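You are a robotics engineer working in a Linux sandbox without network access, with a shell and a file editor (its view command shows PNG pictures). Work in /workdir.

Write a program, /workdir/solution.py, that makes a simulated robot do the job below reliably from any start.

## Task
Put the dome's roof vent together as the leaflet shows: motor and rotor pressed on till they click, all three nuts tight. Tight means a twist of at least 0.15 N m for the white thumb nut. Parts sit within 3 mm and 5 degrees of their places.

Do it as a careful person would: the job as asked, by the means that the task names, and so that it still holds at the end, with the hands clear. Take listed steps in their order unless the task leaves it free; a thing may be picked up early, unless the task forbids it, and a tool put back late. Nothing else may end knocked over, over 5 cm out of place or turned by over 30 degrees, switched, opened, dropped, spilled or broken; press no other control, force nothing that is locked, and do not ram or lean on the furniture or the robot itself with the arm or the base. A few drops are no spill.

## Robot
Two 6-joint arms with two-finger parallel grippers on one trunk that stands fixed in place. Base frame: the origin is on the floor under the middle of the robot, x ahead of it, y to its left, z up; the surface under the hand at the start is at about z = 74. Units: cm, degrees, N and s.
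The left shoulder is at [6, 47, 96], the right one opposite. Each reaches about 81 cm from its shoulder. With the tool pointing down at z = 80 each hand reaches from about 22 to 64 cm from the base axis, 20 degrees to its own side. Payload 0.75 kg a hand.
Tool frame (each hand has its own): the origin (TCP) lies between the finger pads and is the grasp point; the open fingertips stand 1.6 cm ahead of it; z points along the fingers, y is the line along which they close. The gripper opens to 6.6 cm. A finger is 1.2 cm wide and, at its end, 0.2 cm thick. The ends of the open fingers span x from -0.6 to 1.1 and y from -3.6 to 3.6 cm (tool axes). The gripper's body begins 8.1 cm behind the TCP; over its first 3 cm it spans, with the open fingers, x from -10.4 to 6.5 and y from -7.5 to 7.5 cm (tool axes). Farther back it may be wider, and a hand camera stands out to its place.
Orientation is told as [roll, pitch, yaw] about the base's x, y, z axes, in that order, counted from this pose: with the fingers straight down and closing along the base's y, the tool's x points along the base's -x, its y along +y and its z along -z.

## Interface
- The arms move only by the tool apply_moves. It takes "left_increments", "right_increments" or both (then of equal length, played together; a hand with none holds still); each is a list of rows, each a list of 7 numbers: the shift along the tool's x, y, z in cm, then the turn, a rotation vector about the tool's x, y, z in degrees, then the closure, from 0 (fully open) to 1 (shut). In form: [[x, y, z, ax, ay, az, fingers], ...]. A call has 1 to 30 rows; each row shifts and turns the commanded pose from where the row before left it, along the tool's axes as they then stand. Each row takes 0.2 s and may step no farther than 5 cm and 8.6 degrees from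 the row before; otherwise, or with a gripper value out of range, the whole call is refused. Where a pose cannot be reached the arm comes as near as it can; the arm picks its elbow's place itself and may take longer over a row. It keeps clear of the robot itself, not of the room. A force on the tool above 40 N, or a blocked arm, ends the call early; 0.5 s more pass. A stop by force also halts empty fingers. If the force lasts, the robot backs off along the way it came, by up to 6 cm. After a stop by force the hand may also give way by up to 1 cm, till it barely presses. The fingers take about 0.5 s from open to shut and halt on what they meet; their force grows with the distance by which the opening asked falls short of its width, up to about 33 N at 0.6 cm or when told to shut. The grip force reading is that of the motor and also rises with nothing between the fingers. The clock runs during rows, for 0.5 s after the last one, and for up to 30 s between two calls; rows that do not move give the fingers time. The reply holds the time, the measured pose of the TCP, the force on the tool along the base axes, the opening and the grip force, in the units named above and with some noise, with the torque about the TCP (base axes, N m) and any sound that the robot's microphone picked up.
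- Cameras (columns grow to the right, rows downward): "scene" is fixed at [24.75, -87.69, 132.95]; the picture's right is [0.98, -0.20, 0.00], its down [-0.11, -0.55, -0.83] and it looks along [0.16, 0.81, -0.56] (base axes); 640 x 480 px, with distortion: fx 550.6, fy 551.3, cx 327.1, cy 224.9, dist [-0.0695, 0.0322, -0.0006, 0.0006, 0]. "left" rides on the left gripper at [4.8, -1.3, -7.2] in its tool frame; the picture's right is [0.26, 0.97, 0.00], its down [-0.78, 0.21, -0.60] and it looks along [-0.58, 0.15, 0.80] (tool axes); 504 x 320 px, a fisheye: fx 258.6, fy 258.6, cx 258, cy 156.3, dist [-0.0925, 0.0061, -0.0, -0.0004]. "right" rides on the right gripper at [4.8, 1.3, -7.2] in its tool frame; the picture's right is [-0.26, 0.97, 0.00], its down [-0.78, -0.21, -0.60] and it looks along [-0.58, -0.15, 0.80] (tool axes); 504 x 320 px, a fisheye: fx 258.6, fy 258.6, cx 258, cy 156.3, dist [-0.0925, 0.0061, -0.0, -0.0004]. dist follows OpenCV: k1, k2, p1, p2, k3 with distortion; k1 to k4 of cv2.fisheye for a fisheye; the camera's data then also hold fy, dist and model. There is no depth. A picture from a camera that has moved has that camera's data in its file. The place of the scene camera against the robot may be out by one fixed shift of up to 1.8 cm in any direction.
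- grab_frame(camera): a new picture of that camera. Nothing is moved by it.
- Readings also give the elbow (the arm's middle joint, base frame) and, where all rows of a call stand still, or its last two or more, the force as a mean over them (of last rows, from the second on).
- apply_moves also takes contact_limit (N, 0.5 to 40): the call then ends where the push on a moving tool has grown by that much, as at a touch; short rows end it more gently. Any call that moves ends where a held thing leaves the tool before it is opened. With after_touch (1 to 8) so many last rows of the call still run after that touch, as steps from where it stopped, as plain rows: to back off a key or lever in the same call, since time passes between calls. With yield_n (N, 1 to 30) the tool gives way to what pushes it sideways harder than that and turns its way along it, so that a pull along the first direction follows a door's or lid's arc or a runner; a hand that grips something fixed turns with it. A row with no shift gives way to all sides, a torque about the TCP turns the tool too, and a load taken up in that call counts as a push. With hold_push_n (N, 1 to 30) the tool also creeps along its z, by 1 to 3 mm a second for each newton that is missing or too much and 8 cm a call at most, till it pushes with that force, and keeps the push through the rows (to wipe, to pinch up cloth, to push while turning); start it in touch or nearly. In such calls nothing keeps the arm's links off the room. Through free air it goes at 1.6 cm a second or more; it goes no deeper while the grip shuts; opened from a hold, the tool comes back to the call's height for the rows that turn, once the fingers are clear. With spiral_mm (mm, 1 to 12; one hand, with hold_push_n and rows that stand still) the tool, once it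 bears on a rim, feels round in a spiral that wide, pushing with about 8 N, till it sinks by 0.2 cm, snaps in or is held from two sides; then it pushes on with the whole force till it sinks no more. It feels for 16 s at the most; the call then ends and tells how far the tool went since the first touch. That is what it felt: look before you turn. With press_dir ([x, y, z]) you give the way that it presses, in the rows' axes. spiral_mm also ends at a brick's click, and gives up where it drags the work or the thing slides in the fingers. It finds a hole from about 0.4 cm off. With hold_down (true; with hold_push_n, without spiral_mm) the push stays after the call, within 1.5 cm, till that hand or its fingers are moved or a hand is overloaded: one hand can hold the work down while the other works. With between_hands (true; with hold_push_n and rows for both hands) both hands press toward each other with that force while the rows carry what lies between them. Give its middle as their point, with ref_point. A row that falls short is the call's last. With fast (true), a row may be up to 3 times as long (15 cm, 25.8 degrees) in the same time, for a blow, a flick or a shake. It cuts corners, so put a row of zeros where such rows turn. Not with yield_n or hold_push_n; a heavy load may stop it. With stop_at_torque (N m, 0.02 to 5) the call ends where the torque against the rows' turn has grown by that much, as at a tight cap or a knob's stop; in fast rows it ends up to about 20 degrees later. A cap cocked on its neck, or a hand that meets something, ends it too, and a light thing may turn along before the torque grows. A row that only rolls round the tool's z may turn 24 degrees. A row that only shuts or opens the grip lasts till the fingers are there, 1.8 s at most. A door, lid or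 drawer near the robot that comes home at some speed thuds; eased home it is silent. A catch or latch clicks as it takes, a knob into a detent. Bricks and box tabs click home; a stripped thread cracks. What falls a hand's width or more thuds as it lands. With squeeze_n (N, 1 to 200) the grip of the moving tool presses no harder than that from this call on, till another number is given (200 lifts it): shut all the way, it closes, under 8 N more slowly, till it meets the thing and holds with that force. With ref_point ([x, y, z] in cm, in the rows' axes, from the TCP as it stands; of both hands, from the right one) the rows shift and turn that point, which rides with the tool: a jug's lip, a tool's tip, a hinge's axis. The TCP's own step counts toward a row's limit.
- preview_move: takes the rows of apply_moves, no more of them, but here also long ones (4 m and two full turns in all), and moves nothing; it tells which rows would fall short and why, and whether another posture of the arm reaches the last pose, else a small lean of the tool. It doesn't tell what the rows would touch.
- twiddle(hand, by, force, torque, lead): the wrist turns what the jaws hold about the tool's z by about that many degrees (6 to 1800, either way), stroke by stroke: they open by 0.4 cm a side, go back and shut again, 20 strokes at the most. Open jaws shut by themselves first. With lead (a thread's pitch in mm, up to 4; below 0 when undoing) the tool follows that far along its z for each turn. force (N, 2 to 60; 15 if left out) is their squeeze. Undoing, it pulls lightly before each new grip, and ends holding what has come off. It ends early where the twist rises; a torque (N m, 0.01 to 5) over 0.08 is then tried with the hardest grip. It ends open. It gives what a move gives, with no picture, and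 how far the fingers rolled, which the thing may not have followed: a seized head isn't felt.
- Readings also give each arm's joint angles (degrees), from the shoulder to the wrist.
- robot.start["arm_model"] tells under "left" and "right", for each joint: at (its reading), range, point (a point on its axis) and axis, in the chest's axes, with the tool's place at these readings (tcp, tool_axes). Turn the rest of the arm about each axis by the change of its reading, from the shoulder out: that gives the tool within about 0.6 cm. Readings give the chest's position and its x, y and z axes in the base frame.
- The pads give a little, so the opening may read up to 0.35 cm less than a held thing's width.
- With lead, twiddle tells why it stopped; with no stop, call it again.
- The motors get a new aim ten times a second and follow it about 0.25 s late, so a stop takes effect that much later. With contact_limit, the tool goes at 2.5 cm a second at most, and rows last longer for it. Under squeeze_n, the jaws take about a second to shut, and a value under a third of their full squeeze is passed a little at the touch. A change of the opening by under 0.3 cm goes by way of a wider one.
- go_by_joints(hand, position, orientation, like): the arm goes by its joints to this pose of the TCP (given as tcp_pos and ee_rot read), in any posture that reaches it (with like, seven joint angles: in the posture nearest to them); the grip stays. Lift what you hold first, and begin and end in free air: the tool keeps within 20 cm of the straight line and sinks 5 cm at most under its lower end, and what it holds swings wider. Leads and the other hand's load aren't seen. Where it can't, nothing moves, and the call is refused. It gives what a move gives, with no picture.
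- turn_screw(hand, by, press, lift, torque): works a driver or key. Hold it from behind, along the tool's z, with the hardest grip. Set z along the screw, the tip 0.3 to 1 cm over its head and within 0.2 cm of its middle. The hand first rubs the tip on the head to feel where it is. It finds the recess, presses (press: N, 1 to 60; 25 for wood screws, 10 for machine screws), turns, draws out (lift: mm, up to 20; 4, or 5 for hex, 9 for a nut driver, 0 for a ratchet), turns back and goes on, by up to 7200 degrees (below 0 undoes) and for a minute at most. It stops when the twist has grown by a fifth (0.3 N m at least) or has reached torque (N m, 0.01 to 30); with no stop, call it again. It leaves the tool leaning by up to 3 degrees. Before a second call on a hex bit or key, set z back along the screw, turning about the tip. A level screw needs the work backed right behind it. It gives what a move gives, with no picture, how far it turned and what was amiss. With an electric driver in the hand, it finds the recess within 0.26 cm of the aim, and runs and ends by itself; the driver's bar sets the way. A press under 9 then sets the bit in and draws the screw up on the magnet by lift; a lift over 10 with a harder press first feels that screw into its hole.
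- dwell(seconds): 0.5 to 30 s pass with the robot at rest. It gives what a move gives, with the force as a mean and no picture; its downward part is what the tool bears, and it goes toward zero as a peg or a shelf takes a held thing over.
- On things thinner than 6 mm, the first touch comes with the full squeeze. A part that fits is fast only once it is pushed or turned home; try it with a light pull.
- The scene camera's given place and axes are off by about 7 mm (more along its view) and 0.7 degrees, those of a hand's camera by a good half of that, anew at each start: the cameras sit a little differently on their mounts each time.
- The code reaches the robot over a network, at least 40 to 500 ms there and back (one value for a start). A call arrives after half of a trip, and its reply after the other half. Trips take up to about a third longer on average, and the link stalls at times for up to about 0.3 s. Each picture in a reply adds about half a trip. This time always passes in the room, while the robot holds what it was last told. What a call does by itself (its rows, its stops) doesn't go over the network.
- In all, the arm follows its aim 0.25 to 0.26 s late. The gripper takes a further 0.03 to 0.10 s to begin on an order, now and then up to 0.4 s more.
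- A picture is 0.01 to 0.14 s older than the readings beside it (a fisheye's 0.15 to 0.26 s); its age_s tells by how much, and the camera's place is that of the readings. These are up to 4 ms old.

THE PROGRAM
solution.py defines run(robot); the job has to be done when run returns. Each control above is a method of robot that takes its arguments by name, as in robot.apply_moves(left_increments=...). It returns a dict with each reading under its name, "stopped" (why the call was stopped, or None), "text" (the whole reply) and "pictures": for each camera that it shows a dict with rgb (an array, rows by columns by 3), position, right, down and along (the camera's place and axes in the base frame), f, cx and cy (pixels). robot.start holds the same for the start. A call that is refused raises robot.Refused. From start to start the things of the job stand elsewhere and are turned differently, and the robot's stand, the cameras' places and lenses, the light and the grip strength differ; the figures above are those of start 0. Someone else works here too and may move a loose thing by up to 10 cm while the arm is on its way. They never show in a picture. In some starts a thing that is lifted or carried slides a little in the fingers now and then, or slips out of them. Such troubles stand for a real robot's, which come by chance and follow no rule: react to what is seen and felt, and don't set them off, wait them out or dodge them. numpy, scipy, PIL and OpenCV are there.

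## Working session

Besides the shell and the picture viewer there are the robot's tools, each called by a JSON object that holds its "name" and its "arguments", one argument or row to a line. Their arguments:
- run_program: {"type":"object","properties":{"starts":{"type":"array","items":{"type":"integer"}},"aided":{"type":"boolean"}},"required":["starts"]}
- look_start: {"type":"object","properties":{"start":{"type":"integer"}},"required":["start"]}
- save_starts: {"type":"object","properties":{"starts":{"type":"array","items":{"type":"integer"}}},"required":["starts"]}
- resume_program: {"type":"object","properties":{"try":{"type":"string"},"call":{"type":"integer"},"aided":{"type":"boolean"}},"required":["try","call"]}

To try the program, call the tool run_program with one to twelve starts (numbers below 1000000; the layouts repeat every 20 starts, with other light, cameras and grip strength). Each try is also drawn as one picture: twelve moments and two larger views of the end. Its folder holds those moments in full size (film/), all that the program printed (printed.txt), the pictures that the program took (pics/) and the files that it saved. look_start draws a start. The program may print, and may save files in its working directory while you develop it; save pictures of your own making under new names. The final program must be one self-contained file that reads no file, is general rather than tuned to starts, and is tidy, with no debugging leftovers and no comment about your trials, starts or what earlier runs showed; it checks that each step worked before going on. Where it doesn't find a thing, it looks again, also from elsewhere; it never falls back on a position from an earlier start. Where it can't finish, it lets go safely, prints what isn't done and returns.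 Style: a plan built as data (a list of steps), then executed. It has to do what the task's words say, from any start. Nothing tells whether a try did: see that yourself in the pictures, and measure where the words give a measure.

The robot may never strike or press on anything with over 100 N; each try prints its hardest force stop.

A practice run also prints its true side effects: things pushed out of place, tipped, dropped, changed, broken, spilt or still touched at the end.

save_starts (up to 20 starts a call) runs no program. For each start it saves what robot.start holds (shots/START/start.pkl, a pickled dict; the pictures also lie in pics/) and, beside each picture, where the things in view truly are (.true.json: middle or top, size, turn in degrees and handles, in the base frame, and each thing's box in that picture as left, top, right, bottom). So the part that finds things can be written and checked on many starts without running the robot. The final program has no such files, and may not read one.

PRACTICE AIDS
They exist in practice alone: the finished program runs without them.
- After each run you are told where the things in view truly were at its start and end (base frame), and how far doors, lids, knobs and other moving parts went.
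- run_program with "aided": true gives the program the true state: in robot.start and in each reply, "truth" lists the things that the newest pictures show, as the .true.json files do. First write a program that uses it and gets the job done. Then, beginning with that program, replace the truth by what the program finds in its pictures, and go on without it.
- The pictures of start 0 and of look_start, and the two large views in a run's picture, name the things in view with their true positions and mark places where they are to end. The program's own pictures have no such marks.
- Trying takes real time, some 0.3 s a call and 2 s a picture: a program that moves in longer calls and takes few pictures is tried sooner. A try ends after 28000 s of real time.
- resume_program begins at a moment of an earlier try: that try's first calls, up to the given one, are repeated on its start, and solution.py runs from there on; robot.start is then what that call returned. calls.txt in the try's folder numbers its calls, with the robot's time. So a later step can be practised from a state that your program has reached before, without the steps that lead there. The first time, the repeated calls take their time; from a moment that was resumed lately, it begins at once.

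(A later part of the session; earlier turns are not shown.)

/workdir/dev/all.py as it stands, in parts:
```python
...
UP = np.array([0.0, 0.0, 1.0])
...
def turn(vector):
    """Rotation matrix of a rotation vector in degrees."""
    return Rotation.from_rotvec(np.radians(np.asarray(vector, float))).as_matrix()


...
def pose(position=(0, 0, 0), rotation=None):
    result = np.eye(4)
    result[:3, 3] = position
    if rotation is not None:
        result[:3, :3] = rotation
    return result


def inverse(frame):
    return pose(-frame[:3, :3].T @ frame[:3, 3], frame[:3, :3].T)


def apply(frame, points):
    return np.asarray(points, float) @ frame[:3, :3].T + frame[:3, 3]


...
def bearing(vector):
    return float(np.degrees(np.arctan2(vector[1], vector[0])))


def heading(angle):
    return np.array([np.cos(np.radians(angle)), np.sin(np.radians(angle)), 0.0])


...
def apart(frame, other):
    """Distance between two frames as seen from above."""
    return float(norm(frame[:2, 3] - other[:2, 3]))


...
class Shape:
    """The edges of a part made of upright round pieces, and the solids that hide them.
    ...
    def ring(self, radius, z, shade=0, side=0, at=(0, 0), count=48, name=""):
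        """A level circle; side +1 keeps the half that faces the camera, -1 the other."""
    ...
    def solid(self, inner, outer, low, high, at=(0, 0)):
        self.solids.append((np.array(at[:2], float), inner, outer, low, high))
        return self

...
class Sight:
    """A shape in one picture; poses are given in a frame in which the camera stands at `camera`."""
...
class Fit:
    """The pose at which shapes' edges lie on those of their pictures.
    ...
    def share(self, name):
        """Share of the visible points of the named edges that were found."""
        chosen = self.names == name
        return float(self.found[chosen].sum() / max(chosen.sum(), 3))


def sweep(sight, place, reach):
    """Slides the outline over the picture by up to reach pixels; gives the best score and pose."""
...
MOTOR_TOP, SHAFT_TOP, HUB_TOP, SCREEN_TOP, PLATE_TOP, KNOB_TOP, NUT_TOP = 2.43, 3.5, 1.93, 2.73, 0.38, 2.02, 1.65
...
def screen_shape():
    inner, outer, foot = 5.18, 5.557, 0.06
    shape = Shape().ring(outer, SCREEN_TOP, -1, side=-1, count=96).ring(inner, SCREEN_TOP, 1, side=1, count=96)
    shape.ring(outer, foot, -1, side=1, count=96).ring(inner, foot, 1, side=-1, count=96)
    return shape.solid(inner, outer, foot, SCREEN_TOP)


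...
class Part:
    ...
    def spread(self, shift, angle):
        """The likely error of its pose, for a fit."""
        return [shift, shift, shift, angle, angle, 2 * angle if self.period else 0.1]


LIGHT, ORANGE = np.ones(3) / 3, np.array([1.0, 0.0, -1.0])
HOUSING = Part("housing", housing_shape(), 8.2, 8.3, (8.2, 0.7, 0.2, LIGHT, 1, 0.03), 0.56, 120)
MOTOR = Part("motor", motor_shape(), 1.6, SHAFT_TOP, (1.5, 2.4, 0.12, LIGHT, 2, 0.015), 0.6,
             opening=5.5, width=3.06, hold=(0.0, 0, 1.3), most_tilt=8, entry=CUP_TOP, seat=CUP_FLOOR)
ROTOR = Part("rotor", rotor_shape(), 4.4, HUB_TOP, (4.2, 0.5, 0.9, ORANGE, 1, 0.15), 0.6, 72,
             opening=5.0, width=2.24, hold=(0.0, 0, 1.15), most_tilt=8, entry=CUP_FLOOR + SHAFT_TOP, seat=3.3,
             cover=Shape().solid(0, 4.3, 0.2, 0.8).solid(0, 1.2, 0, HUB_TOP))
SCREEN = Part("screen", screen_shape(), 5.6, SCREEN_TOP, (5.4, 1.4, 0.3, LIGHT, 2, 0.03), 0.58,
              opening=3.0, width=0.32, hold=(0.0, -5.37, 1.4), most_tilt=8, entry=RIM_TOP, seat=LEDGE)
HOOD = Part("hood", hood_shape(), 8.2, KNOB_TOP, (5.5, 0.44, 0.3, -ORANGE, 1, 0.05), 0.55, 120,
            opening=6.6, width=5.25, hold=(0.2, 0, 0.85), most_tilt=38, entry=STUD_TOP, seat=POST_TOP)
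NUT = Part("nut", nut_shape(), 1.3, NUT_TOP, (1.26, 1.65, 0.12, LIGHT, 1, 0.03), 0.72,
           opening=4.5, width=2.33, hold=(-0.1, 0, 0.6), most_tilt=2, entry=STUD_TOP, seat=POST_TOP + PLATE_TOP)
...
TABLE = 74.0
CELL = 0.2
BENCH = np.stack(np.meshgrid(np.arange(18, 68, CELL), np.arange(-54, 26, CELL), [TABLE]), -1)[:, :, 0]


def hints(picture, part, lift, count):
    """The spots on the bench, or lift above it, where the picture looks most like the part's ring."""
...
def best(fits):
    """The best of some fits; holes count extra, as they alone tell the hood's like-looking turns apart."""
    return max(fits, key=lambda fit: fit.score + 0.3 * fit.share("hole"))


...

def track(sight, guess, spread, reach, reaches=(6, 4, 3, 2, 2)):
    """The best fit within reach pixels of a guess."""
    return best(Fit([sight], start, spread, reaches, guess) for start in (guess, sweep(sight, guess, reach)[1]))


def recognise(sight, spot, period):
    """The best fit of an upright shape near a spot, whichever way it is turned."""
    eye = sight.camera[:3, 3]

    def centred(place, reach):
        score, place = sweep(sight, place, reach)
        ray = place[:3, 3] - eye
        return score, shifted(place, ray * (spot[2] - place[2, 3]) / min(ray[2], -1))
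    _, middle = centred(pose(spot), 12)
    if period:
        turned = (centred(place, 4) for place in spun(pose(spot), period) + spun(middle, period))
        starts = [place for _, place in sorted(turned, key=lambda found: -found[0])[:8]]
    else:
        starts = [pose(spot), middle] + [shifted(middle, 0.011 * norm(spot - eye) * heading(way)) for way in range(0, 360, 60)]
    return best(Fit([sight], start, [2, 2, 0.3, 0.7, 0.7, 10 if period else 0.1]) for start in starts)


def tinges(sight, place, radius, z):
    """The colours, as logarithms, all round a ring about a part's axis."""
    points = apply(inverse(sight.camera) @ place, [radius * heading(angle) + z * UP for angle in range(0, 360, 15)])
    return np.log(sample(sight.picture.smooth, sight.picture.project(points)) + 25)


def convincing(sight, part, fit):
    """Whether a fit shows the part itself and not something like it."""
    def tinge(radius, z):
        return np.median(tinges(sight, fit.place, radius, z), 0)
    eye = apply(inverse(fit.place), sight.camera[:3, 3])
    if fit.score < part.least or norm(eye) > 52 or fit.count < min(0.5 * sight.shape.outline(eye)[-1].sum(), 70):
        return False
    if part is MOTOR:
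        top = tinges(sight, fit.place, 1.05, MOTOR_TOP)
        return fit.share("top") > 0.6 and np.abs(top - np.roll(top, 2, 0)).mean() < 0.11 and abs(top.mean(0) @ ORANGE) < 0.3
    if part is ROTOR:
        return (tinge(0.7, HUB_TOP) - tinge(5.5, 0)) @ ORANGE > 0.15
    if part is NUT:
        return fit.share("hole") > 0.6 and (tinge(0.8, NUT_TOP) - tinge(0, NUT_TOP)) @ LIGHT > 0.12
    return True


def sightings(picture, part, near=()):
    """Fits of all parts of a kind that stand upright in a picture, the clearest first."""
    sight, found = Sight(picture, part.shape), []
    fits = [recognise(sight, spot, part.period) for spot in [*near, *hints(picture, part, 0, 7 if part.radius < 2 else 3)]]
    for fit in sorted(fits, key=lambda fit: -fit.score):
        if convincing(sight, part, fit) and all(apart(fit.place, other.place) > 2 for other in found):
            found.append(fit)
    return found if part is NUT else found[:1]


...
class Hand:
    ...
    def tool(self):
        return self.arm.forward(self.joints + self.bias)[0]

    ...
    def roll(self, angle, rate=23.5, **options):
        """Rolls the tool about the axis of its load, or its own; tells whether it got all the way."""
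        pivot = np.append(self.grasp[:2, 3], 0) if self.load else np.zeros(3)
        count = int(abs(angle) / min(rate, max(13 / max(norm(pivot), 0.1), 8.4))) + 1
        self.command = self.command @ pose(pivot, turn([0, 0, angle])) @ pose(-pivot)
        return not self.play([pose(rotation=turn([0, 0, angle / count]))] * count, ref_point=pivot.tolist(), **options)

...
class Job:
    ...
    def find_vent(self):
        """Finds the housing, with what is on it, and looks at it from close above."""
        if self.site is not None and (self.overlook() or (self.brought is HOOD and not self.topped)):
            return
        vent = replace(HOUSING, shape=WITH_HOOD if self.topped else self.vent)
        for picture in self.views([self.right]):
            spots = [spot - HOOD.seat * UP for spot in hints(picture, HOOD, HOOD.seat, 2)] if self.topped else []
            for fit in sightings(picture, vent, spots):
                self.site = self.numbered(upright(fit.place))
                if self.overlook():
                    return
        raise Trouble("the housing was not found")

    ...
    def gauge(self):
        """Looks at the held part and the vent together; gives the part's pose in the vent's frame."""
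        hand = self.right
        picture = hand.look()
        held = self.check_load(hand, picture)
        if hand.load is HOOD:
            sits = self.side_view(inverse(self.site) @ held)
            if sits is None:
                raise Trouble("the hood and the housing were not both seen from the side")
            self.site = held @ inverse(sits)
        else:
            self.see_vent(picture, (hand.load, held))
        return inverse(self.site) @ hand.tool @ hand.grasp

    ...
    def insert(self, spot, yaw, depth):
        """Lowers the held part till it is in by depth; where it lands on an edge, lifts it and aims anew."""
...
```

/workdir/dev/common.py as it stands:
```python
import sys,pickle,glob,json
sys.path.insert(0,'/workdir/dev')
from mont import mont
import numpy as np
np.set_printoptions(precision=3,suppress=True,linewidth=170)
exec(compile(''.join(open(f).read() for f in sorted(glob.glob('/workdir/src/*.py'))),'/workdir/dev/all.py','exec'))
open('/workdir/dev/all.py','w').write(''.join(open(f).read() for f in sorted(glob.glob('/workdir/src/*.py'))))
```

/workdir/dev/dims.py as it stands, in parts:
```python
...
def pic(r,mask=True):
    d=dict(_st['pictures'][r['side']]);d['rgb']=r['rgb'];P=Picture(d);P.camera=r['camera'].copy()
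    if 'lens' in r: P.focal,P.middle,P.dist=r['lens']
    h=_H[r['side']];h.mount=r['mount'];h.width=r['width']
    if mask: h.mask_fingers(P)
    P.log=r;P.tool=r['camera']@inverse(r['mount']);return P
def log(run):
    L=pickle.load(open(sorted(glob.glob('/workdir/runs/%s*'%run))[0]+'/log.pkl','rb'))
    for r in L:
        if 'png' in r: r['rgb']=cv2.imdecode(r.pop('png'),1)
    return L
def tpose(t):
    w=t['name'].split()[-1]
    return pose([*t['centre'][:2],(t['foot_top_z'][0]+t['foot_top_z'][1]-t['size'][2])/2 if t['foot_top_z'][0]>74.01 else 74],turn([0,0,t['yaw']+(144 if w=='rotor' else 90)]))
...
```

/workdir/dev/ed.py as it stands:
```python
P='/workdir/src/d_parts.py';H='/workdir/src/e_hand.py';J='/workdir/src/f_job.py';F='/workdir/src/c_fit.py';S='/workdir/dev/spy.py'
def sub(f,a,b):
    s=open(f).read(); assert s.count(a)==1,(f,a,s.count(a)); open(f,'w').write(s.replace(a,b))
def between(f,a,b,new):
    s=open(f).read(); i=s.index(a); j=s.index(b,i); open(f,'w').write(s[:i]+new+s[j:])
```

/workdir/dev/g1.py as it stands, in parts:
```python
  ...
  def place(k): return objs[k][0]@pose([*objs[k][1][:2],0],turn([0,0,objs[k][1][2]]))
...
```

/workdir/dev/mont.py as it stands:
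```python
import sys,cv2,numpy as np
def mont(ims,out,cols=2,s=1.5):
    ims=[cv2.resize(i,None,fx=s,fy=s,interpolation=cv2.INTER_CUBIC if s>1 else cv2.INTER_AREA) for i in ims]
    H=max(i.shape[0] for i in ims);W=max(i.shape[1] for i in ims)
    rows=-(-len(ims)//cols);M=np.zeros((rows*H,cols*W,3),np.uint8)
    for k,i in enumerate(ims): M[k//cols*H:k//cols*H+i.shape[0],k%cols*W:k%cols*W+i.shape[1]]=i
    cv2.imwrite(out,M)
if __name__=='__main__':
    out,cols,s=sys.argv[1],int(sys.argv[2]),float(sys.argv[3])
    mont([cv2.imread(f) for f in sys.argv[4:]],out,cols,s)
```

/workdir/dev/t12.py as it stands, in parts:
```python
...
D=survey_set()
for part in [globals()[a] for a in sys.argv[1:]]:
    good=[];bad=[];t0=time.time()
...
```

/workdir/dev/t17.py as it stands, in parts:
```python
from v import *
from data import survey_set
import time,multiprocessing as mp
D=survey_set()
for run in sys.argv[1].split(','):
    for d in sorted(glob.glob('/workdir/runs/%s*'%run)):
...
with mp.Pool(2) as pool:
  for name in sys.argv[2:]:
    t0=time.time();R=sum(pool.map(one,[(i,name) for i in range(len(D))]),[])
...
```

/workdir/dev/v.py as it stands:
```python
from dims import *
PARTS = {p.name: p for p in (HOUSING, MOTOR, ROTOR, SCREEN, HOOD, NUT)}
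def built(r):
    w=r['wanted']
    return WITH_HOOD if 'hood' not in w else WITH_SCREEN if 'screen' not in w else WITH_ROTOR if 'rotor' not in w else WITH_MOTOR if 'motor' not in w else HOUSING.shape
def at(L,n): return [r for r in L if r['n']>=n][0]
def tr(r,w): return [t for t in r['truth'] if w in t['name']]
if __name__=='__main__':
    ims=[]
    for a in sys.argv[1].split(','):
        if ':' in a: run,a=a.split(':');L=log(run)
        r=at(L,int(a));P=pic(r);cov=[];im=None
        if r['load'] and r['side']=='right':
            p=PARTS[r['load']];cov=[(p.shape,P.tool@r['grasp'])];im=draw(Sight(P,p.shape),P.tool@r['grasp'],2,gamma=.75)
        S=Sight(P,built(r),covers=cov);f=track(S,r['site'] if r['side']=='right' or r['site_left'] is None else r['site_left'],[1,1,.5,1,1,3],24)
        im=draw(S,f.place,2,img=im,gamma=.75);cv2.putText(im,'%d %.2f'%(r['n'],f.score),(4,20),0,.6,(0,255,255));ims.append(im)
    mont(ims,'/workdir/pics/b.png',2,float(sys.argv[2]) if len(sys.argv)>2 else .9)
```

View /workdir/pics/b.png

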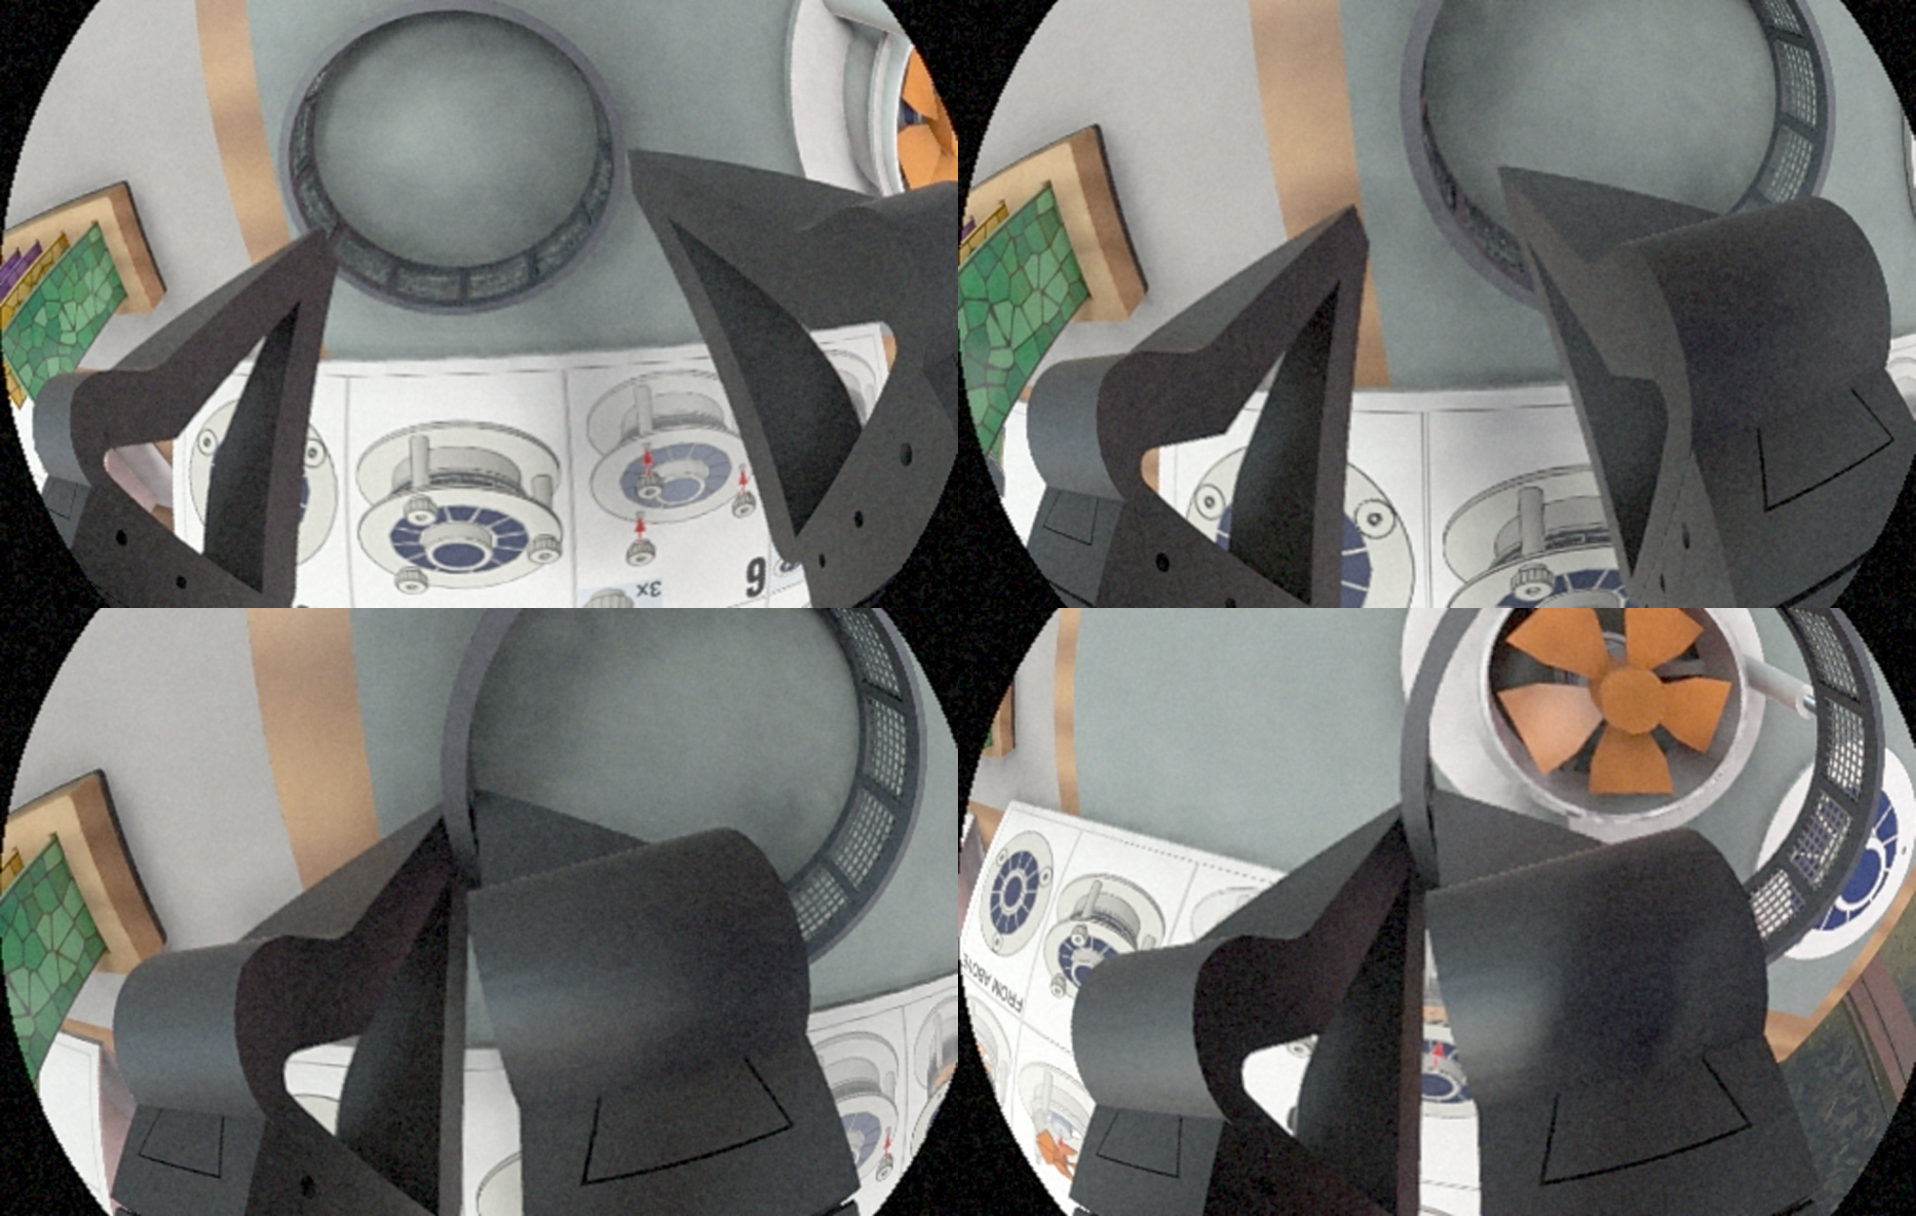

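```bash
cd /workdir && cat > /tmp/e.py <<'E'
import sys; sys.path.insert(0,'/workdir/dev')
from ed import *
between(P,'def track(','def recognise','''def track(sight, guess, spread, reach, reaches=(6, 4, 3, 2, 2), tries=1):
    """The best fit within reach pixels of a guess; while that is poor, more starts are tried all over the spread."""
    fits = []
    for draw in SCATTER[:tries] * spread:
        start = guess @ pose(draw[:3], turn(draw[3:]))
        fits += [Fit([sight], place, spread, reaches, guess) for place in (start, sweep(sight, start, reach)[1])]
        if best(fits).score > CLEAR:
            break
    return best(fits)


''')
sub(P,'''CELL = 0.2
''','''CELL = 0.2
CLEAR = 0.82  # a score that leaves no doubt
SCATTER = np.vstack([np.zeros(6), np.random.default_rng(0).normal(size=(63, 6))])
''')
E
python3 /tmp/e.py; cat > dev/mk.py <<'E'
# collects logged pictures by kind into /tmp/set_*.pkl
from v import *
import os
sets={'screen':[],'side':[]}
for d in sorted(glob.glob('/workdir/runs/0[3-9]*')+glob.glob('/workdir/runs/02[4-9]*')):
    if not os.path.exists(d+'/log.pkl'): continue
    L=pickle.load(open(d+'/log.pkl','rb'));last=None
    for r in L:
        if 'wanted' not in r or 'png' not in r: continue
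        r['tag']=d.split('/')[-1].replace('_start','_')+'/%d'%r['n']
        if 'screen' in r['wanted'] and 'rotor' not in r['wanted'] and 'views' not in r['where'] and 'overlook' not in r['where']: sets['screen'].append(r)
        if r['side']=='right': last=r
        if 'side_view' in r['where'] and last:
            r['guess']=inverse(r['site'])@last['camera']@inverse(last['mount'])@last['grasp'] if 'gauge' in r['where'] else pose(HOOD.seat*UP)
            sets['side'].append(r)
for k,v in sets.items(): pickle.dump(v,open('/tmp/set_%s.pkl'%k,'wb'));print(k,len(v),len({r['tag'].split('/')[0] for r in v}))
E
cat >> dev/dims.py <<'E'
def pset(k):
    L=pickle.load(open('/tmp/set_%s.pkl'%k,'rb'))
    for r in L: r['rgb']=cv2.imdecode(r.pop('png'),1)
    return L
HANDS=_H
E
cat > dev/t27.py <<'E'
from v import *
import multiprocessing as mp
D=pset('screen')
inner, outer, foot = 5.18, 5.557, 0.06
def mk(a,b):
    s=Shape().ring(outer, SCREEN_TOP, -a, side=-1, count=96).ring(inner, SCREEN_TOP, a, side=1, count=96)
    s.ring(outer, foot, -1, side=1, count=96).ring(inner, foot, 1, side=-1, count=96)
    s.ring(inner,SCREEN_TOP,-b,side=-1,count=96,name='i').ring(outer,SCREEN_TOP,b,side=1,count=96,name='o')
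    return s.solid(inner, outer, foot, SCREEN_TOP)
SH=[SCREEN.shape,mk(1,1),mk(0,0)]
def one(r):
    P=pic(r);out=r['tag']+' '+r['where'][-1][0]
    for sh in SH:
        S=Sight(P,sh,covers=[(HOUSING.shape,r['site'])])
        f=track(S,P.tool@r['grasp'],SCREEN.spread(.5,4),24,tries=12);g=inverse(P.tool)@f.place
        out+=' | %.2f i%.1f o%.1f %.2f %.2f %.2f %4.1f %4.1f'%(f.score,f.share('i'),f.share('o'),*g[:3,3],*np.degrees(g[:2,2]))
    return out
seen={};E=[]
for r in D:
    k=r['tag'].split('/')[0]
    if r['load'] and seen.get(k,0)<2 and k>='037': seen[k]=seen.get(k,0)+1;E.append(r)
with mp.Pool(2) as p: print('\n'.join(p.map(one,E)))
E
cd dev && python3 mk.py && python3 t27.py
```

```text
screen 190 18
side 160 20
037_43/84 t | 0.77 i0.0 o0.0 0.15 5.33 2.95 -0.1  0.1 | 0.81 i1.0 o0.5 0.15 5.34 2.98  0.1 -0.1 | 0.89 i1.0 o0.6 0.14 5.33 2.97 -0.1 -0.0
037_43/86 g | 0.86 i0.0 o0.0 0.10 5.35 3.03  0.1  0.0 | 0.88 i1.0 o0.5 0.10 5.35 3.04  0.2 -0.1 | 0.92 i1.0 o0.6 0.10 5.35 3.03  0.0 -0.0
037_47/87 t | 0.78 i0.0 o0.0 -0.04 5.58 2.86 -2.1  6.1 | 0.72 i0.9 o0.1 -0.04 5.57 2.89 -2.6  5.8 | 0.82 i1.0 o0.7 0.49 5.34 3.05  0.4  0.5
037_47/89 g | 0.83 i0.0 o0.0 0.51 5.36 3.05  0.6  0.2 | 0.83 i1.0 o0.0 0.51 5.36 3.06  0.5  0.1 | 0.87 i1.0 o0.4 0.50 5.36 3.06  0.3  0.0
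037_53/93 t | 0.71 i0.0 o0.0 0.51 5.32 2.98 -0.3  0.2 | 0.77 i1.0 o0.5 0.51 5.33 3.01 -0.1  0.1 | 0.85 i1.0 o0.8 0.51 5.33 3.00 -0.1  0.1
037_53/95 g | 0.87 i0.0 o0.0 0.49 5.35 3.00  0.0 -0.1 | 0.89 i1.0 o0.6 0.49 5.35 3.01 -0.0 -0.2 | 0.93 i1.0 o0.6 0.49 5.35 3.01 -0.1 -0.2
037_58/117 t | 0.78 i0.0 o0.0 0.18 5.34 3.00 -0.2  0.2 | 0.80 i1.0 o0.4 0.17 5.34 3.00 -0.3  0.1 | 0.84 i1.0 o0.5 0.17 5.34 3.00 -0.3  0.2
037_58/119 g | 0.90 i0.0 o0.0 0.16 5.35 3.01 -0.4  0.1 | 0.91 i1.0 o0.7 0.15 5.35 3.02 -0.4  0.1 | 0.94 i1.0 o0.9 0.15 5.34 3.01 -0.4  0.1
038_100/81 t | 0.75 i0.0 o0.0 0.51 5.36 2.93 -0.3 -0.1 | 0.80 i1.0 o0.7 0.50 5.36 2.95 -0.4 -0.4 | 0.90 i1.0 o0.8 0.50 5.36 2.94 -0.5 -0.3
038_100/83 g | 0.83 i0.0 o0.0 0.48 5.37 2.95 -0.5 -0.5 | 0.84 i1.0 o0.4 0.48 5.37 2.98 -0.5 -0.7 | 0.90 i0.9 o0.6 0.47 5.36 2.97 -0.8 -0.7
038_101/150 t | 0.78 i0.0 o0.0 -0.12 5.50 2.96 -1.3  4.9 | 0.81 i1.0 o0.0 0.20 5.32 3.08  1.2  0.9 | 0.84 i1.0 o0.0 0.20 5.32 3.08  1.3  0.9
038_101/152 g | 0.81 i0.0 o0.0 0.23 5.34 3.06  1.0  0.6 | 0.79 i0.7 o0.0 0.22 5.34 3.16 -0.1 -0.3 | 0.82 i0.8 o0.0 0.21 5.33 3.14  0.1 -0.1
038_102/83 t | 0.73 i0.0 o0.0 0.22 5.37 2.95 -0.4 -0.7 | 0.77 i1.0 o0.6 0.21 5.36 2.93 -0.8 -0.6 | 0.85 i1.0 o0.7 0.20 5.37 2.93 -0.7 -0.5
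038_102/85 g | 0.77 i0.0 o0.0 0.22 5.38 2.95 -0.8 -0.6 | 0.79 i1.0 o0.5 0.22 5.37 2.96 -0.8 -0.6 | 0.89 i1.0 o0.6 0.22 5.38 2.95 -0.8 -0.6
038_105/80 t | 0.75 i0.0 o0.0 0.54 5.36 2.55 -0.1 -0.5 | 0.78 i1.0 o0.5 0.53 5.36 2.56 -0.2 -0.7 | 0.89 i1.0 o0.7 0.52 5.35 2.55 -0.4 -0.5
038_105/82 g | 0.87 i0.0 o0.0 0.51 5.37 2.57 -0.5 -0.9 | 0.87 i1.0 o0.6 0.50 5.37 2.58 -0.5 -1.0 | 0.93 i1.0 o0.8 0.50 5.37 2.57 -0.5 -1.0
038_106/90 t | 0.75 i0.0 o0.0 0.24 5.36 3.01  0.0 -0.2 | 0.80 i1.0 o0.7 0.23 5.35 3.01 -0.2 -0.2 | 0.89 i1.0 o0.8 0.23 5.35 3.01 -0.1 -0.1
038_106/92 g | 0.79 i0.0 o0.0 0.23 5.35 3.02 -0.2 -0.1 | 0.83 i1.0 o0.7 0.23 5.36 3.04 -0.2 -0.2 | 0.93 i1.0 o0.8 0.23 5.36 3.03 -0.2 -0.1
038_108/84 t | 0.71 i0.0 o0.0 0.37 5.59 3.81  5.4 -4.9 | 0.74 i1.0 o0.6 0.43 5.35 3.00  0.3  0.1 | 0.84 i1.0 o0.8 0.43 5.35 2.99  0.3  0.2
038_108/86 g | 0.95 i0.0 o0.0 0.44 5.38 3.00  0.4 -0.5 | 0.92 i1.0 o0.6 0.43 5.38 3.01  0.2 -0.6 | 0.93 i1.0 o0.7 0.43 5.38 3.01  0.2 -0.6
038_109/116 t | 0.77 i0.0 o0.0 0.46 5.36 2.98  0.1 -0.2 | 0.81 i1.0 o0.6 0.44 5.35 2.99 -0.3 -0.3 | 0.91 i1.0 o0.8 0.44 5.35 2.98 -0.4 -0.2
038_109/118 g | 0.79 i0.0 o0.0 0.45 5.37 2.99 -0.1 -0.4 | 0.80 i1.0 o0.3 0.44 5.37 3.02 -0.3 -0.6 | 0.90 i1.0 o0.5 0.43 5.36 3.00 -0.5 -0.5
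038_111/79 t | 0.76 i0.0 o0.0 0.20 5.58 3.78  3.8 -6.0 | 0.78 i1.0 o0.8 0.18 5.34 2.97  0.2  0.5 | 0.80 i1.0 o0.6 0.18 5.34 2.97  0.1  0.5
038_111/81 g | 0.88 i0.0 o0.0 0.15 5.34 3.05 -0.7 -0.0 | 0.82 i0.8 o0.6 0.15 5.34 3.05 -0.8 -0.0 | 0.85 i0.7 o0.6 0.15 5.34 3.05 -0.8 -0.1
038_112/76 t | 0.78 i0.0 o0.0 -0.01 5.52 2.82 -2.9  5.5 | 0.74 i0.9 o0.1 0.06 5.57 2.86 -2.0  5.8 | 0.83 i1.0 o0.8 0.52 5.30 2.94  1.3  1.4
038_112/78 g | 0.91 i0.0 o0.0 0.53 5.36 3.03 -0.1 -0.4 | 0.88 i1.0 o0.0 0.52 5.36 3.06 -0.3 -0.7 | 0.91 i0.9 o0.7 0.52 5.36 3.06 -0.3 -0.6
038_114/97 t | 0.79 i0.0 o0.0 -0.15 5.61 2.99 -3.7  3.3 | 0.77 i1.0 o0.4 0.38 5.36 3.03  0.3 -0.1 | 0.87 i1.0 o0.5 0.37 5.36 3.03  0.1 -0.1
038_114/99 g | 0.87 i0.0 o0.0 0.40 5.38 3.04 -0.2 -0.5 | 0.83 i0.9 o0.0 0.39 5.38 3.07 -0.2 -0.7 | 0.88 i0.9 o0.4 0.38 5.38 3.07 -0.1 -0.7
038_115/91 t | 0.79 i0.0 o0.0 0.51 5.36 2.47 -0.8  0.1 | 0.82 i1.0 o0.3 0.48 5.34 2.48 -1.3 -0.2 | 0.91 i1.0 o0.6 0.49 5.35 2.48 -1.0 -0.1
038_115/93 g | 0.88 i0.0 o0.0 0.47 5.36 2.50 -1.2 -0.3 | 0.88 i1.0 o0.0 0.46 5.37 2.51 -1.2 -0.4 | 0.94 i0.9 o0.7 0.46 5.37 2.51 -1.1 -0.4
```

```bash
cd /workdir && cat > /tmp/e.py <<'E'
import sys; sys.path.insert(0,'/workdir/dev')
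from ed import *
sub(P,'Shape().ring(outer, SCREEN_TOP, -1, side=-1, count=96).ring(inner, SCREEN_TOP, 1, side=1, count=96)','Shape().ring(outer, SCREEN_TOP, count=96).ring(inner, SCREEN_TOP, count=96)')
sub(P,'CLEAR = 0.82','CLEAR = 0.87')
sub('/workdir/dev/mk.py',"sets={'screen':[],'side':[]}","sets={'screen':[],'side':[],'survey':[]}")
sub('/workdir/dev/mk.py',"        if r['side']=='right': last=r\n","""        if r['truth'] and (('views' in r['where'] and r['n']<30) or (r['where'][-1]=='take' and prev['where'][-1]!='take')): sets['survey'].append(r)
        prev=r
        if r['side']=='right': last=r
""")
between('/workdir/dev/t17.py','from data','def one','import time,multiprocessing as mp\nD=pset("survey")\n')
sub('/workdir/dev/t17.py','sys.argv[2:]','sys.argv[1:]')
E
python3 /tmp/e.py; cd dev; python3 mk.py; python3 t17.py screen motor rotor hood nut housing
```

```text
screen 190 18
side 160 20
survey 223 24
screen 114 [0.58, 0.6, 0.61, 0.62, 0.65] 0.79 22
   miss 0 []
   false 3 [(0.59, '026_43/394', [63.0, -23.0, 73.0]), (0.58, '037_53/432', [65.0, -5.0, 73.0]), (0.65, '037_58/186', [66.0, -18.0, 73.0])]
motor 93 [0.63, 0.63, 0.64, 0.64, 0.66] 0.72 40
   miss 22 [(34, '024_0/3'), (34, '025_0/3'), (34, '026_43/3'), (34, '026_43/17'), (17, '026_44/23'), (34, '037_43/7'), (17, '037_43/11'), (20, '037_47/11'), (34, '037_58/3'), (33, '037_58/7'), (34, '038_100/3'), (34, '038_100/7'), (33, '038_101/3'), (17, '038_106/11')]
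   false 6 [(0.86, '037_47/11', [32.0, -9.0, 74.0]), (0.61, '037_47/79', [55.0, -54.0, 74.0]), (0.7, '038_101/212', [62.0, -10.0, 74.0]), (0.61, '038_106/13', [57.0, -35.0, 74.0]), (0.61, '038_111/11', [57.0, -41.0, 74.0]), (0.73, '038_114/11', [28.0, -13.0, 74.0])]
rotor 132 [0.83, 0.84, 0.84, 0.85, 0.85] 0.9 23
   miss 0 []
   false 1 [(0.61, '037_47/142', [64.0, -19.0, 74.0])]
hood 78 [0.69, 0.71, 0.76, 0.77, 0.79] 0.885 34
   miss 0 []
   false 0 []
nut 320 [0.77, 0.79, 0.8, 0.8, 0.8] 0.9 35
   miss 6 [(40, '026_44/7'), (40, '026_44/21'), (17, '037_53/432'), (40, '038_105/3'), (41, '038_108/11'), (29, '038_108/11')]
   false 0 []
housing 97 [0.69, 0.69, 0.73, 0.74, 0.74] 0.82 36
   miss 5 [(32, '038_102/11'), (28, '038_106/27'), (31, '038_111/11'), (31, '038_111/17'), (28, '038_112/15')]
   false 0 []
```

```bash
cd /workdir/dev && cat > t28.py <<'E'
from v import *
D={r['tag']:r for r in pset('survey')}
ims=[]
for tag in sys.argv[2:]:
    part=PARTS[sys.argv[1]]
    r=D[tag];P=pic(r);S=Sight(P,part.shape);T=tr(r,part.name)
    spots=hints(P,part,0,7);F=[recognise(S,s,part.period) for s in spots]
    print(tag,[t['centre'] for t in T],[(f.place[:2,3].round(1).tolist(),round(f.score,2),bool(convincing(S,part,f))) for f in F if f.score>.5])
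    g=tpose(T[0]) if T else F[0].place
    f=min(F,key=lambda f:apart(f.place,g));im=draw(S,f.place if apart(f.place,g)<4 else g,3,box=(130,130),gamma=.7);cv2.putText(im,tag,(4,20),0,.6,(0,255,255));ims.append(im)
mont(ims,'/workdir/pics/b.png',4,1)
E
python3 t28.py motor 026_44/23 037_43/11 037_47/11 038_106/11 038_114/11 037_43/7 038_100/3 038_101/3
```

```text
026_44/23 [[28.2, -27.5, 75.7]] [([57.1, 9.5], 0.61, False), ([41.1, -1.3], 0.54, False), ([49.9, -0.2], 0.55, False)]
037_43/11 [[28.9, -12.6, 75.7]] [([50.3, 4.5], 0.51, False), ([44.9, -31.5], 0.57, False), ([28.3, -12.9], 0.71, False), ([50.9, 1.3], 0.54, False)]
037_47/11 [[35.0, -6.9, 75.7]] [([50.0, 6.1], 0.51, False), ([32.0, -9.1], 0.86, True), ([50.8, -32.3], 0.63, True)]
038_106/11 [[32.5, -20.1, 75.7]] [([48.8, 6.5], 0.54, False), ([46.8, -12.3], 0.53, False), ([32.3, -19.9], 0.77, False), ([54.7, -36.4], 0.53, False)]
038_114/11 [[27.9, -16.2, 75.8]] [([49.6, 6.5], 0.51, False), ([27.7, -13.0], 0.73, True)]
037_43/7 [[28.9, -12.6, 75.7]] [([46.7, -15.4], 0.58, False), ([31.4, -32.5], 0.54, False), ([46.9, -11.5], 0.55, False)]
038_100/3 [[29.8, -17.8, 75.7]] [([47.9, -16.0], 0.56, False), ([30.9, -19.2], 0.59, False), ([35.8, -7.4], 0.5, False)]
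038_101/3 [[30.2, -18.9, 75.7]] [([30.0, -18.6], 0.71, False), ([46.9, -16.2], 0.51, False), ([21.2, 13.3], 0.53, False), ([32.5, -32.2], 0.5, False)]
```

View /workdir/pics/b.png

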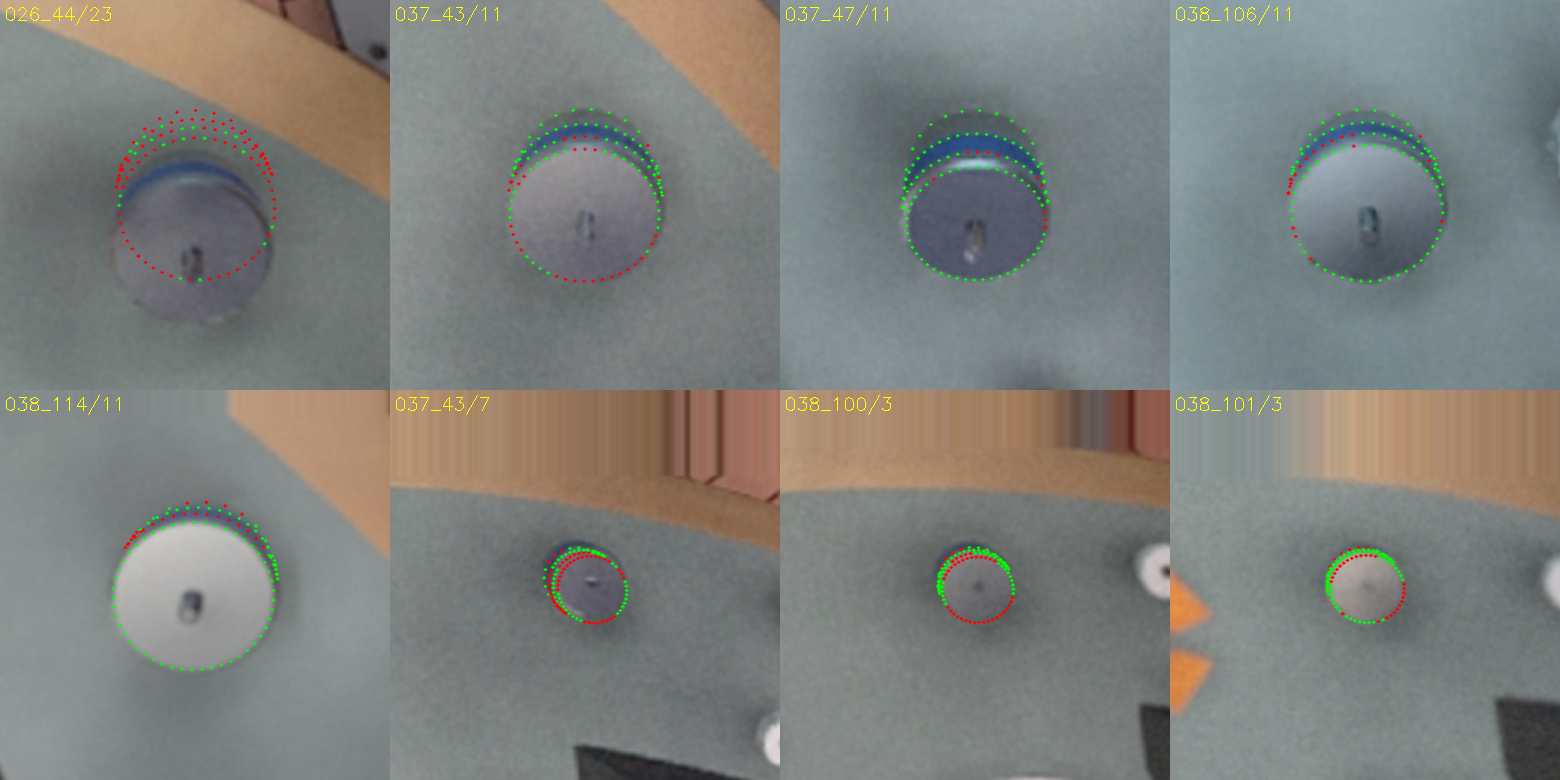

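```bash
cd /workdir && cat > /tmp/e.py <<'E'
import sys; sys.path.insert(0,'/workdir/dev')
from ed import *
between(P,'    if part is MOTOR:\n        top','    if part is ROTOR','''    if part is MOTOR:
        top = tinges(sight, fit.place, 1.05, MOTOR_TOP)
        band = tinges(sight, fit.place, 1.6, 1.63, bearing(eye) + np.linspace(-35, 35, 9))
        plain = np.abs(top - np.roll(top, 2, 0)).mean()
        blue = np.median((tinge(2.6, 0) - band) @ ORANGE) > 0.25 and np.median((top.mean(0) - band) @ ORANGE) > 0.2
        return abs(top.mean(0) @ ORANGE) < 0.4 and (plain < 0.2 if blue else plain < 0.11 and fit.share("top") > 0.6)
''')
sub(P,'''def tinges(sight, place, radius, z):
    """The colours, as logarithms, all round a ring about a part's axis."""
    points = apply(inverse(sight.camera) @ place, [radius * heading(angle) + z * UP for angle in range(0, 360, 15)])
''','''def tinges(sight, place, radius, z, angles=range(0, 360, 15)):
    """The colours, as logarithms, round a ring about a part's axis."""
    points = apply(inverse(sight.camera) @ place, [radius * heading(angle) + z * UP for angle in angles])
''')
sub(P,'''    for fit in sorted(fits, key=lambda fit: -fit.score):
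        if convincing''','''    if part.radius > 5:
        fits = [track(sight, fit.place, part.spread(0.5, 2), 8, tries=8) for fit in fits if fit.score > 0.45]
    for fit in sorted(fits, key=lambda fit: -fit.score):
        if convincing''')
E
python3 /tmp/e.py; cd dev; python3 t17.py screen motor hood housing
```

```text
screen 115 [0.65, 0.67, 0.7, 0.7, 0.7] 0.8 42
   miss 0 []
   false 14 [(0.66, '025_2/11', [54.0, 4.0, 73.0]), (0.65, '026_43/394', [63.0, -23.0, 73.0]), (0.71, '026_44/23', [54.0, 6.0, 73.0]), (0.59, '026_44/387', [56.0, -25.0, 73.0]), (0.65, '037_53/432', [65.0, -5.0, 72.0]), (0.69, '037_58/186', [66.0, -18.0, 73.0]), (0.64, '037_58/492', [55.0, -23.0, 75.0]), (0.63, '038_101/248', [60.0, -10.0, 74.0]), (0.59, '038_102/11', [52.0, 2.0, 75.0]), (0.58, '038_105/145', [61.0, -19.0, 73.0]), (0.68, '038_106/11', [50.0, 8.0, 73.0]), (0.7, '038_106/27', [50.0, 7.0, 73.0]), (0.59, '038_106/150', [64.0, -3.0, 74.0]), (0.67, '038_115/23', [50.0, 8.0, 73.0])]
motor 100 [0.63, 0.63, 0.64, 0.64, 0.65] 0.725 40
   miss 15 [(34, '024_0/3'), (34, '025_0/3'), (34, '026_43/17'), (17, '026_44/23'), (34, '037_43/7'), (20, '037_47/11'), (34, '037_58/3'), (33, '037_58/7'), (34, '038_100/3'), (34, '038_100/7'), (33, '038_101/3'), (34, '038_106/13'), (34, '038_106/19'), (17, '038_110/11')]
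   false 7 [(0.86, '037_47/11', [32.0, -9.0, 74.0]), (0.61, '037_47/79', [55.0, -54.0, 74.0]), (0.7, '038_101/212', [62.0, -10.0, 74.0]), (0.63, '038_101/248', [63.0, -10.0, 74.0]), (0.61, '038_106/13', [57.0, -35.0, 74.0]), (0.66, '038_106/150', [69.0, -3.0, 74.0]), (0.73, '038_114/11', [28.0, -13.0, 74.0])]
hood 78 [0.69, 0.71, 0.76, 0.77, 0.79] 0.885 37
   miss 0 []
   false 0 []
housing 97 [0.69, 0.69, 0.73, 0.74, 0.76] 0.82 44
   miss 5 [(32, '038_102/11'), (28, '038_106/27'), (31, '038_111/11'), (31, '038_111/17'), (28, '038_112/15')]
   false 0 []
```

```bash
cd /workdir && cat > /tmp/e.py <<'E'
import sys; sys.path.insert(0,'/workdir/dev')
from ed import *
sub(P,'''    if part is NUT:
        return fit.share("hole")''','''    if part is SCREEN:
        return min(tinge(3.3, 0) @ LIGHT, tinge(7.5, 0) @ LIGHT) - tinge(5.37, SCREEN_TOP) @ LIGHT > 0.2
    if part is NUT:
        return fit.share("hole")''')
E
python3 /tmp/e.py; cd dev; python3 t17.py screen; python3 t28.py motor 038_110/11 038_106/13 038_106/19 026_44/23;  cp ../pics/b.png ../pics/a.png; python3 t28.py housing 038_102/11 038_106/27 038_111/11 038_112/15
```

```text
screen 26 [0.65, 0.67, 0.71, 0.71, 0.72] 0.8 40
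   miss 8 [(32, '026_43/21'), (28, '026_44/61'), (27, '038_102/42'), (35, '038_108/11'), (27, '038_109/73'), (39, '038_112/11'), (35, '038_112/13'), (26, '038_112/42')]
   false 0 []
038_110/11 [[30.0, -20.4, 75.7]] [([51.2, 5.3], 0.54, False), ([47.2, -32.7], 0.6, False), ([49.1, -12.4], 0.55, False), ([46.3, -34.5], 0.54, False)]
038_106/13 [[32.5, -20.1, 75.7]] [([46.3, -12.7], 0.57, False), ([32.3, -19.6], 0.6, False), ([57.3, -34.6], 0.61, True)]
038_106/19 [[32.5, -20.1, 75.7]] [([46.1, -12.6], 0.57, False), ([32.3, -19.6], 0.6, False), ([57.2, -32.0], 0.53, False)]
026_44/23 [[28.2, -27.5, 75.7]] [([57.1, 9.5], 0.61, False), ([41.1, -1.3], 0.54, False), ([49.9, -0.2], 0.55, False)]
038_102/11 [[47.8, -12.7, 77.8]] []
038_106/27 [[47.9, -13.3, 77.8]] [([47.3, -12.3], 0.85, True)]
038_111/11 [[49.2, -13.1, 77.8]] [([49.5, -13.4], 0.75, True)]
038_112/15 [[48.2, -14.1, 77.8]] [([48.1, -14.3], 0.78, True)]
```

View /workdir/pics/a.png

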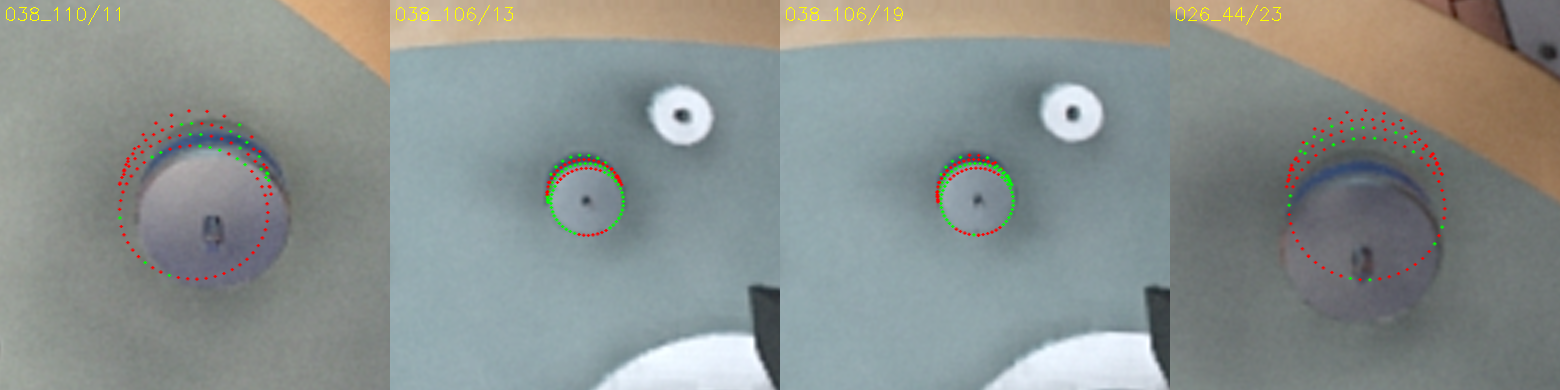

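```bash
cd /workdir/dev && cat > t29.py <<'E'
from v import *
import common,multiprocessing as mp
D=pset('survey')
def one(i):
    r=D[i];P=pic(r);S=Sight(P,SCREEN.shape);out=[]
    fits=[recognise(S,s,0) for s in hints(P,SCREEN,0,3)]
    for f in [track(S,f.place,SCREEN.spread(.5,2),8,tries=8) for f in fits if f.score>.45]:
        if f.score<.58 or f.count<70: continue
        t=lambda a,z:np.median(tinges(S,f.place,a,z),0)
        rim=tinges(S,f.place,5.37,SCREEN_TOP)
        out.append([any(apart(f.place,tpose(x))<4 for x in tr(r,'screen')),f.score,(t(3.3,0)-t(5.37,2.73))@LIGHT,(t(7.5,0)-t(5.37,2.73))@LIGHT,(t(3.3,0)-t(5.37,1.4))@LIGHT,(t(7.5,0)-t(5.37,1.4))@LIGHT,(t(7.5,0)-t(3.8,0))@LIGHT,np.median(np.abs(rim-np.roll(rim,1,0)))])
    return out
with mp.Pool(2) as p: A=np.array(sum(p.map(one,range(len(D))),[]))
print(np.percentile(A[A[:,0]>0],[0,3,50,97,100],axis=0).round(2));print(A[A[:,0]==0].round(2))
E
python3 t29.py
```

```text
[[ 1.    0.64 -0.49 -0.37 -0.18 -0.06 -0.2   0.01]
 [ 1.    0.7  -0.25 -0.19 -0.03  0.1  -0.11  0.02]
 [ 1.    0.81  0.16  0.26  0.36  0.44  0.15  0.04]
 [ 1.    0.92  0.4   0.81  0.53  0.64  0.68  0.07]
 [ 1.    0.94  0.83  1.19  0.67  1.19  0.88  0.13]]
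[[ 0.    0.63 -0.6  -0.29 -0.29  0.01  0.2   0.06]
 [ 0.    0.58  0.35 -0.05  0.73  0.33 -0.23  0.23]
 [ 0.    0.66 -0.57  0.16 -0.13  0.6   0.91  0.09]
 [ 0.    0.81 -0.37 -0.52  0.12 -0.03 -0.2   0.05]
 [ 0.    0.6   0.25  0.09  0.11 -0.06 -0.14  0.15]
 [ 0.    0.65 -0.33 -0.79  0.05 -0.41 -0.49  0.06]
 [ 0.    0.67 -0.65  0.16 -0.42  0.39  0.86  0.09]
 [ 0.    0.71 -0.56  0.26 -0.25  0.57  0.97  0.09]
 [ 0.    0.66 -0.66  0.15 -0.44  0.37  0.86  0.09]
 [ 0.    0.59  0.34 -0.07  0.36 -0.05 -0.33  0.09]
 [ 0.    0.62 -0.05  0.29 -0.06  0.28  0.26  0.13]
 [ 0.    0.65 -0.39 -1.04  0.22 -0.43 -0.66  0.11]
 [ 0.    0.69 -0.38 -0.67  0.08 -0.22 -0.32  0.06]
 [ 0.    0.88 -0.35 -0.37 -0.11 -0.13 -0.04  0.08]
 [ 0.    0.64  0.11 -0.48  0.21 -0.38 -0.44  0.13]
 [ 0.    0.59 -0.22 -0.1  -0.12 -0.    0.17  0.09]
 [ 0.    0.63  0.2   0.    0.17 -0.02 -0.21  0.13]
 [ 0.    0.59  0.02  0.58 -0.12  0.44  1.04  0.15]
 [ 0.    0.58 -0.33 -0.86  0.22 -0.31 -0.47  0.05]
 [ 0.    0.68 -0.62 -0.07 -0.07  0.48  0.65  0.09]
 [ 0.    0.59 -0.39 -0.14 -0.2   0.06  0.27  0.07]
 [ 0.    0.58 -0.38 -0.1  -0.22  0.05  0.29  0.09]
 [ 0.    0.7  -0.63  0.22 -0.17  0.68  0.88  0.1 ]
 [ 0.    0.59 -0.3  -0.31  0.53  0.51  0.3   0.09]
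 [ 0.    0.6  -0.02  0.29  0.08  0.39  0.28  0.11]
 [ 0.    0.72 -0.75  0.23 -0.21  0.76  0.93  0.11]
 [ 0.    0.69 -0.55  0.08 -0.19  0.44  0.71  0.07]
 [ 0.    0.64 -0.58  0.1  -0.11  0.58  0.86  0.06]
 [ 0.    0.6  -0.41 -0.08  0.14  0.46  0.15  0.06]
 [ 0.    0.67 -0.71 -0.07  0.08  0.72  0.54  0.07]
 [ 0.    0.59 -0.29 -0.14 -0.16 -0.01  0.1   0.08]]
```

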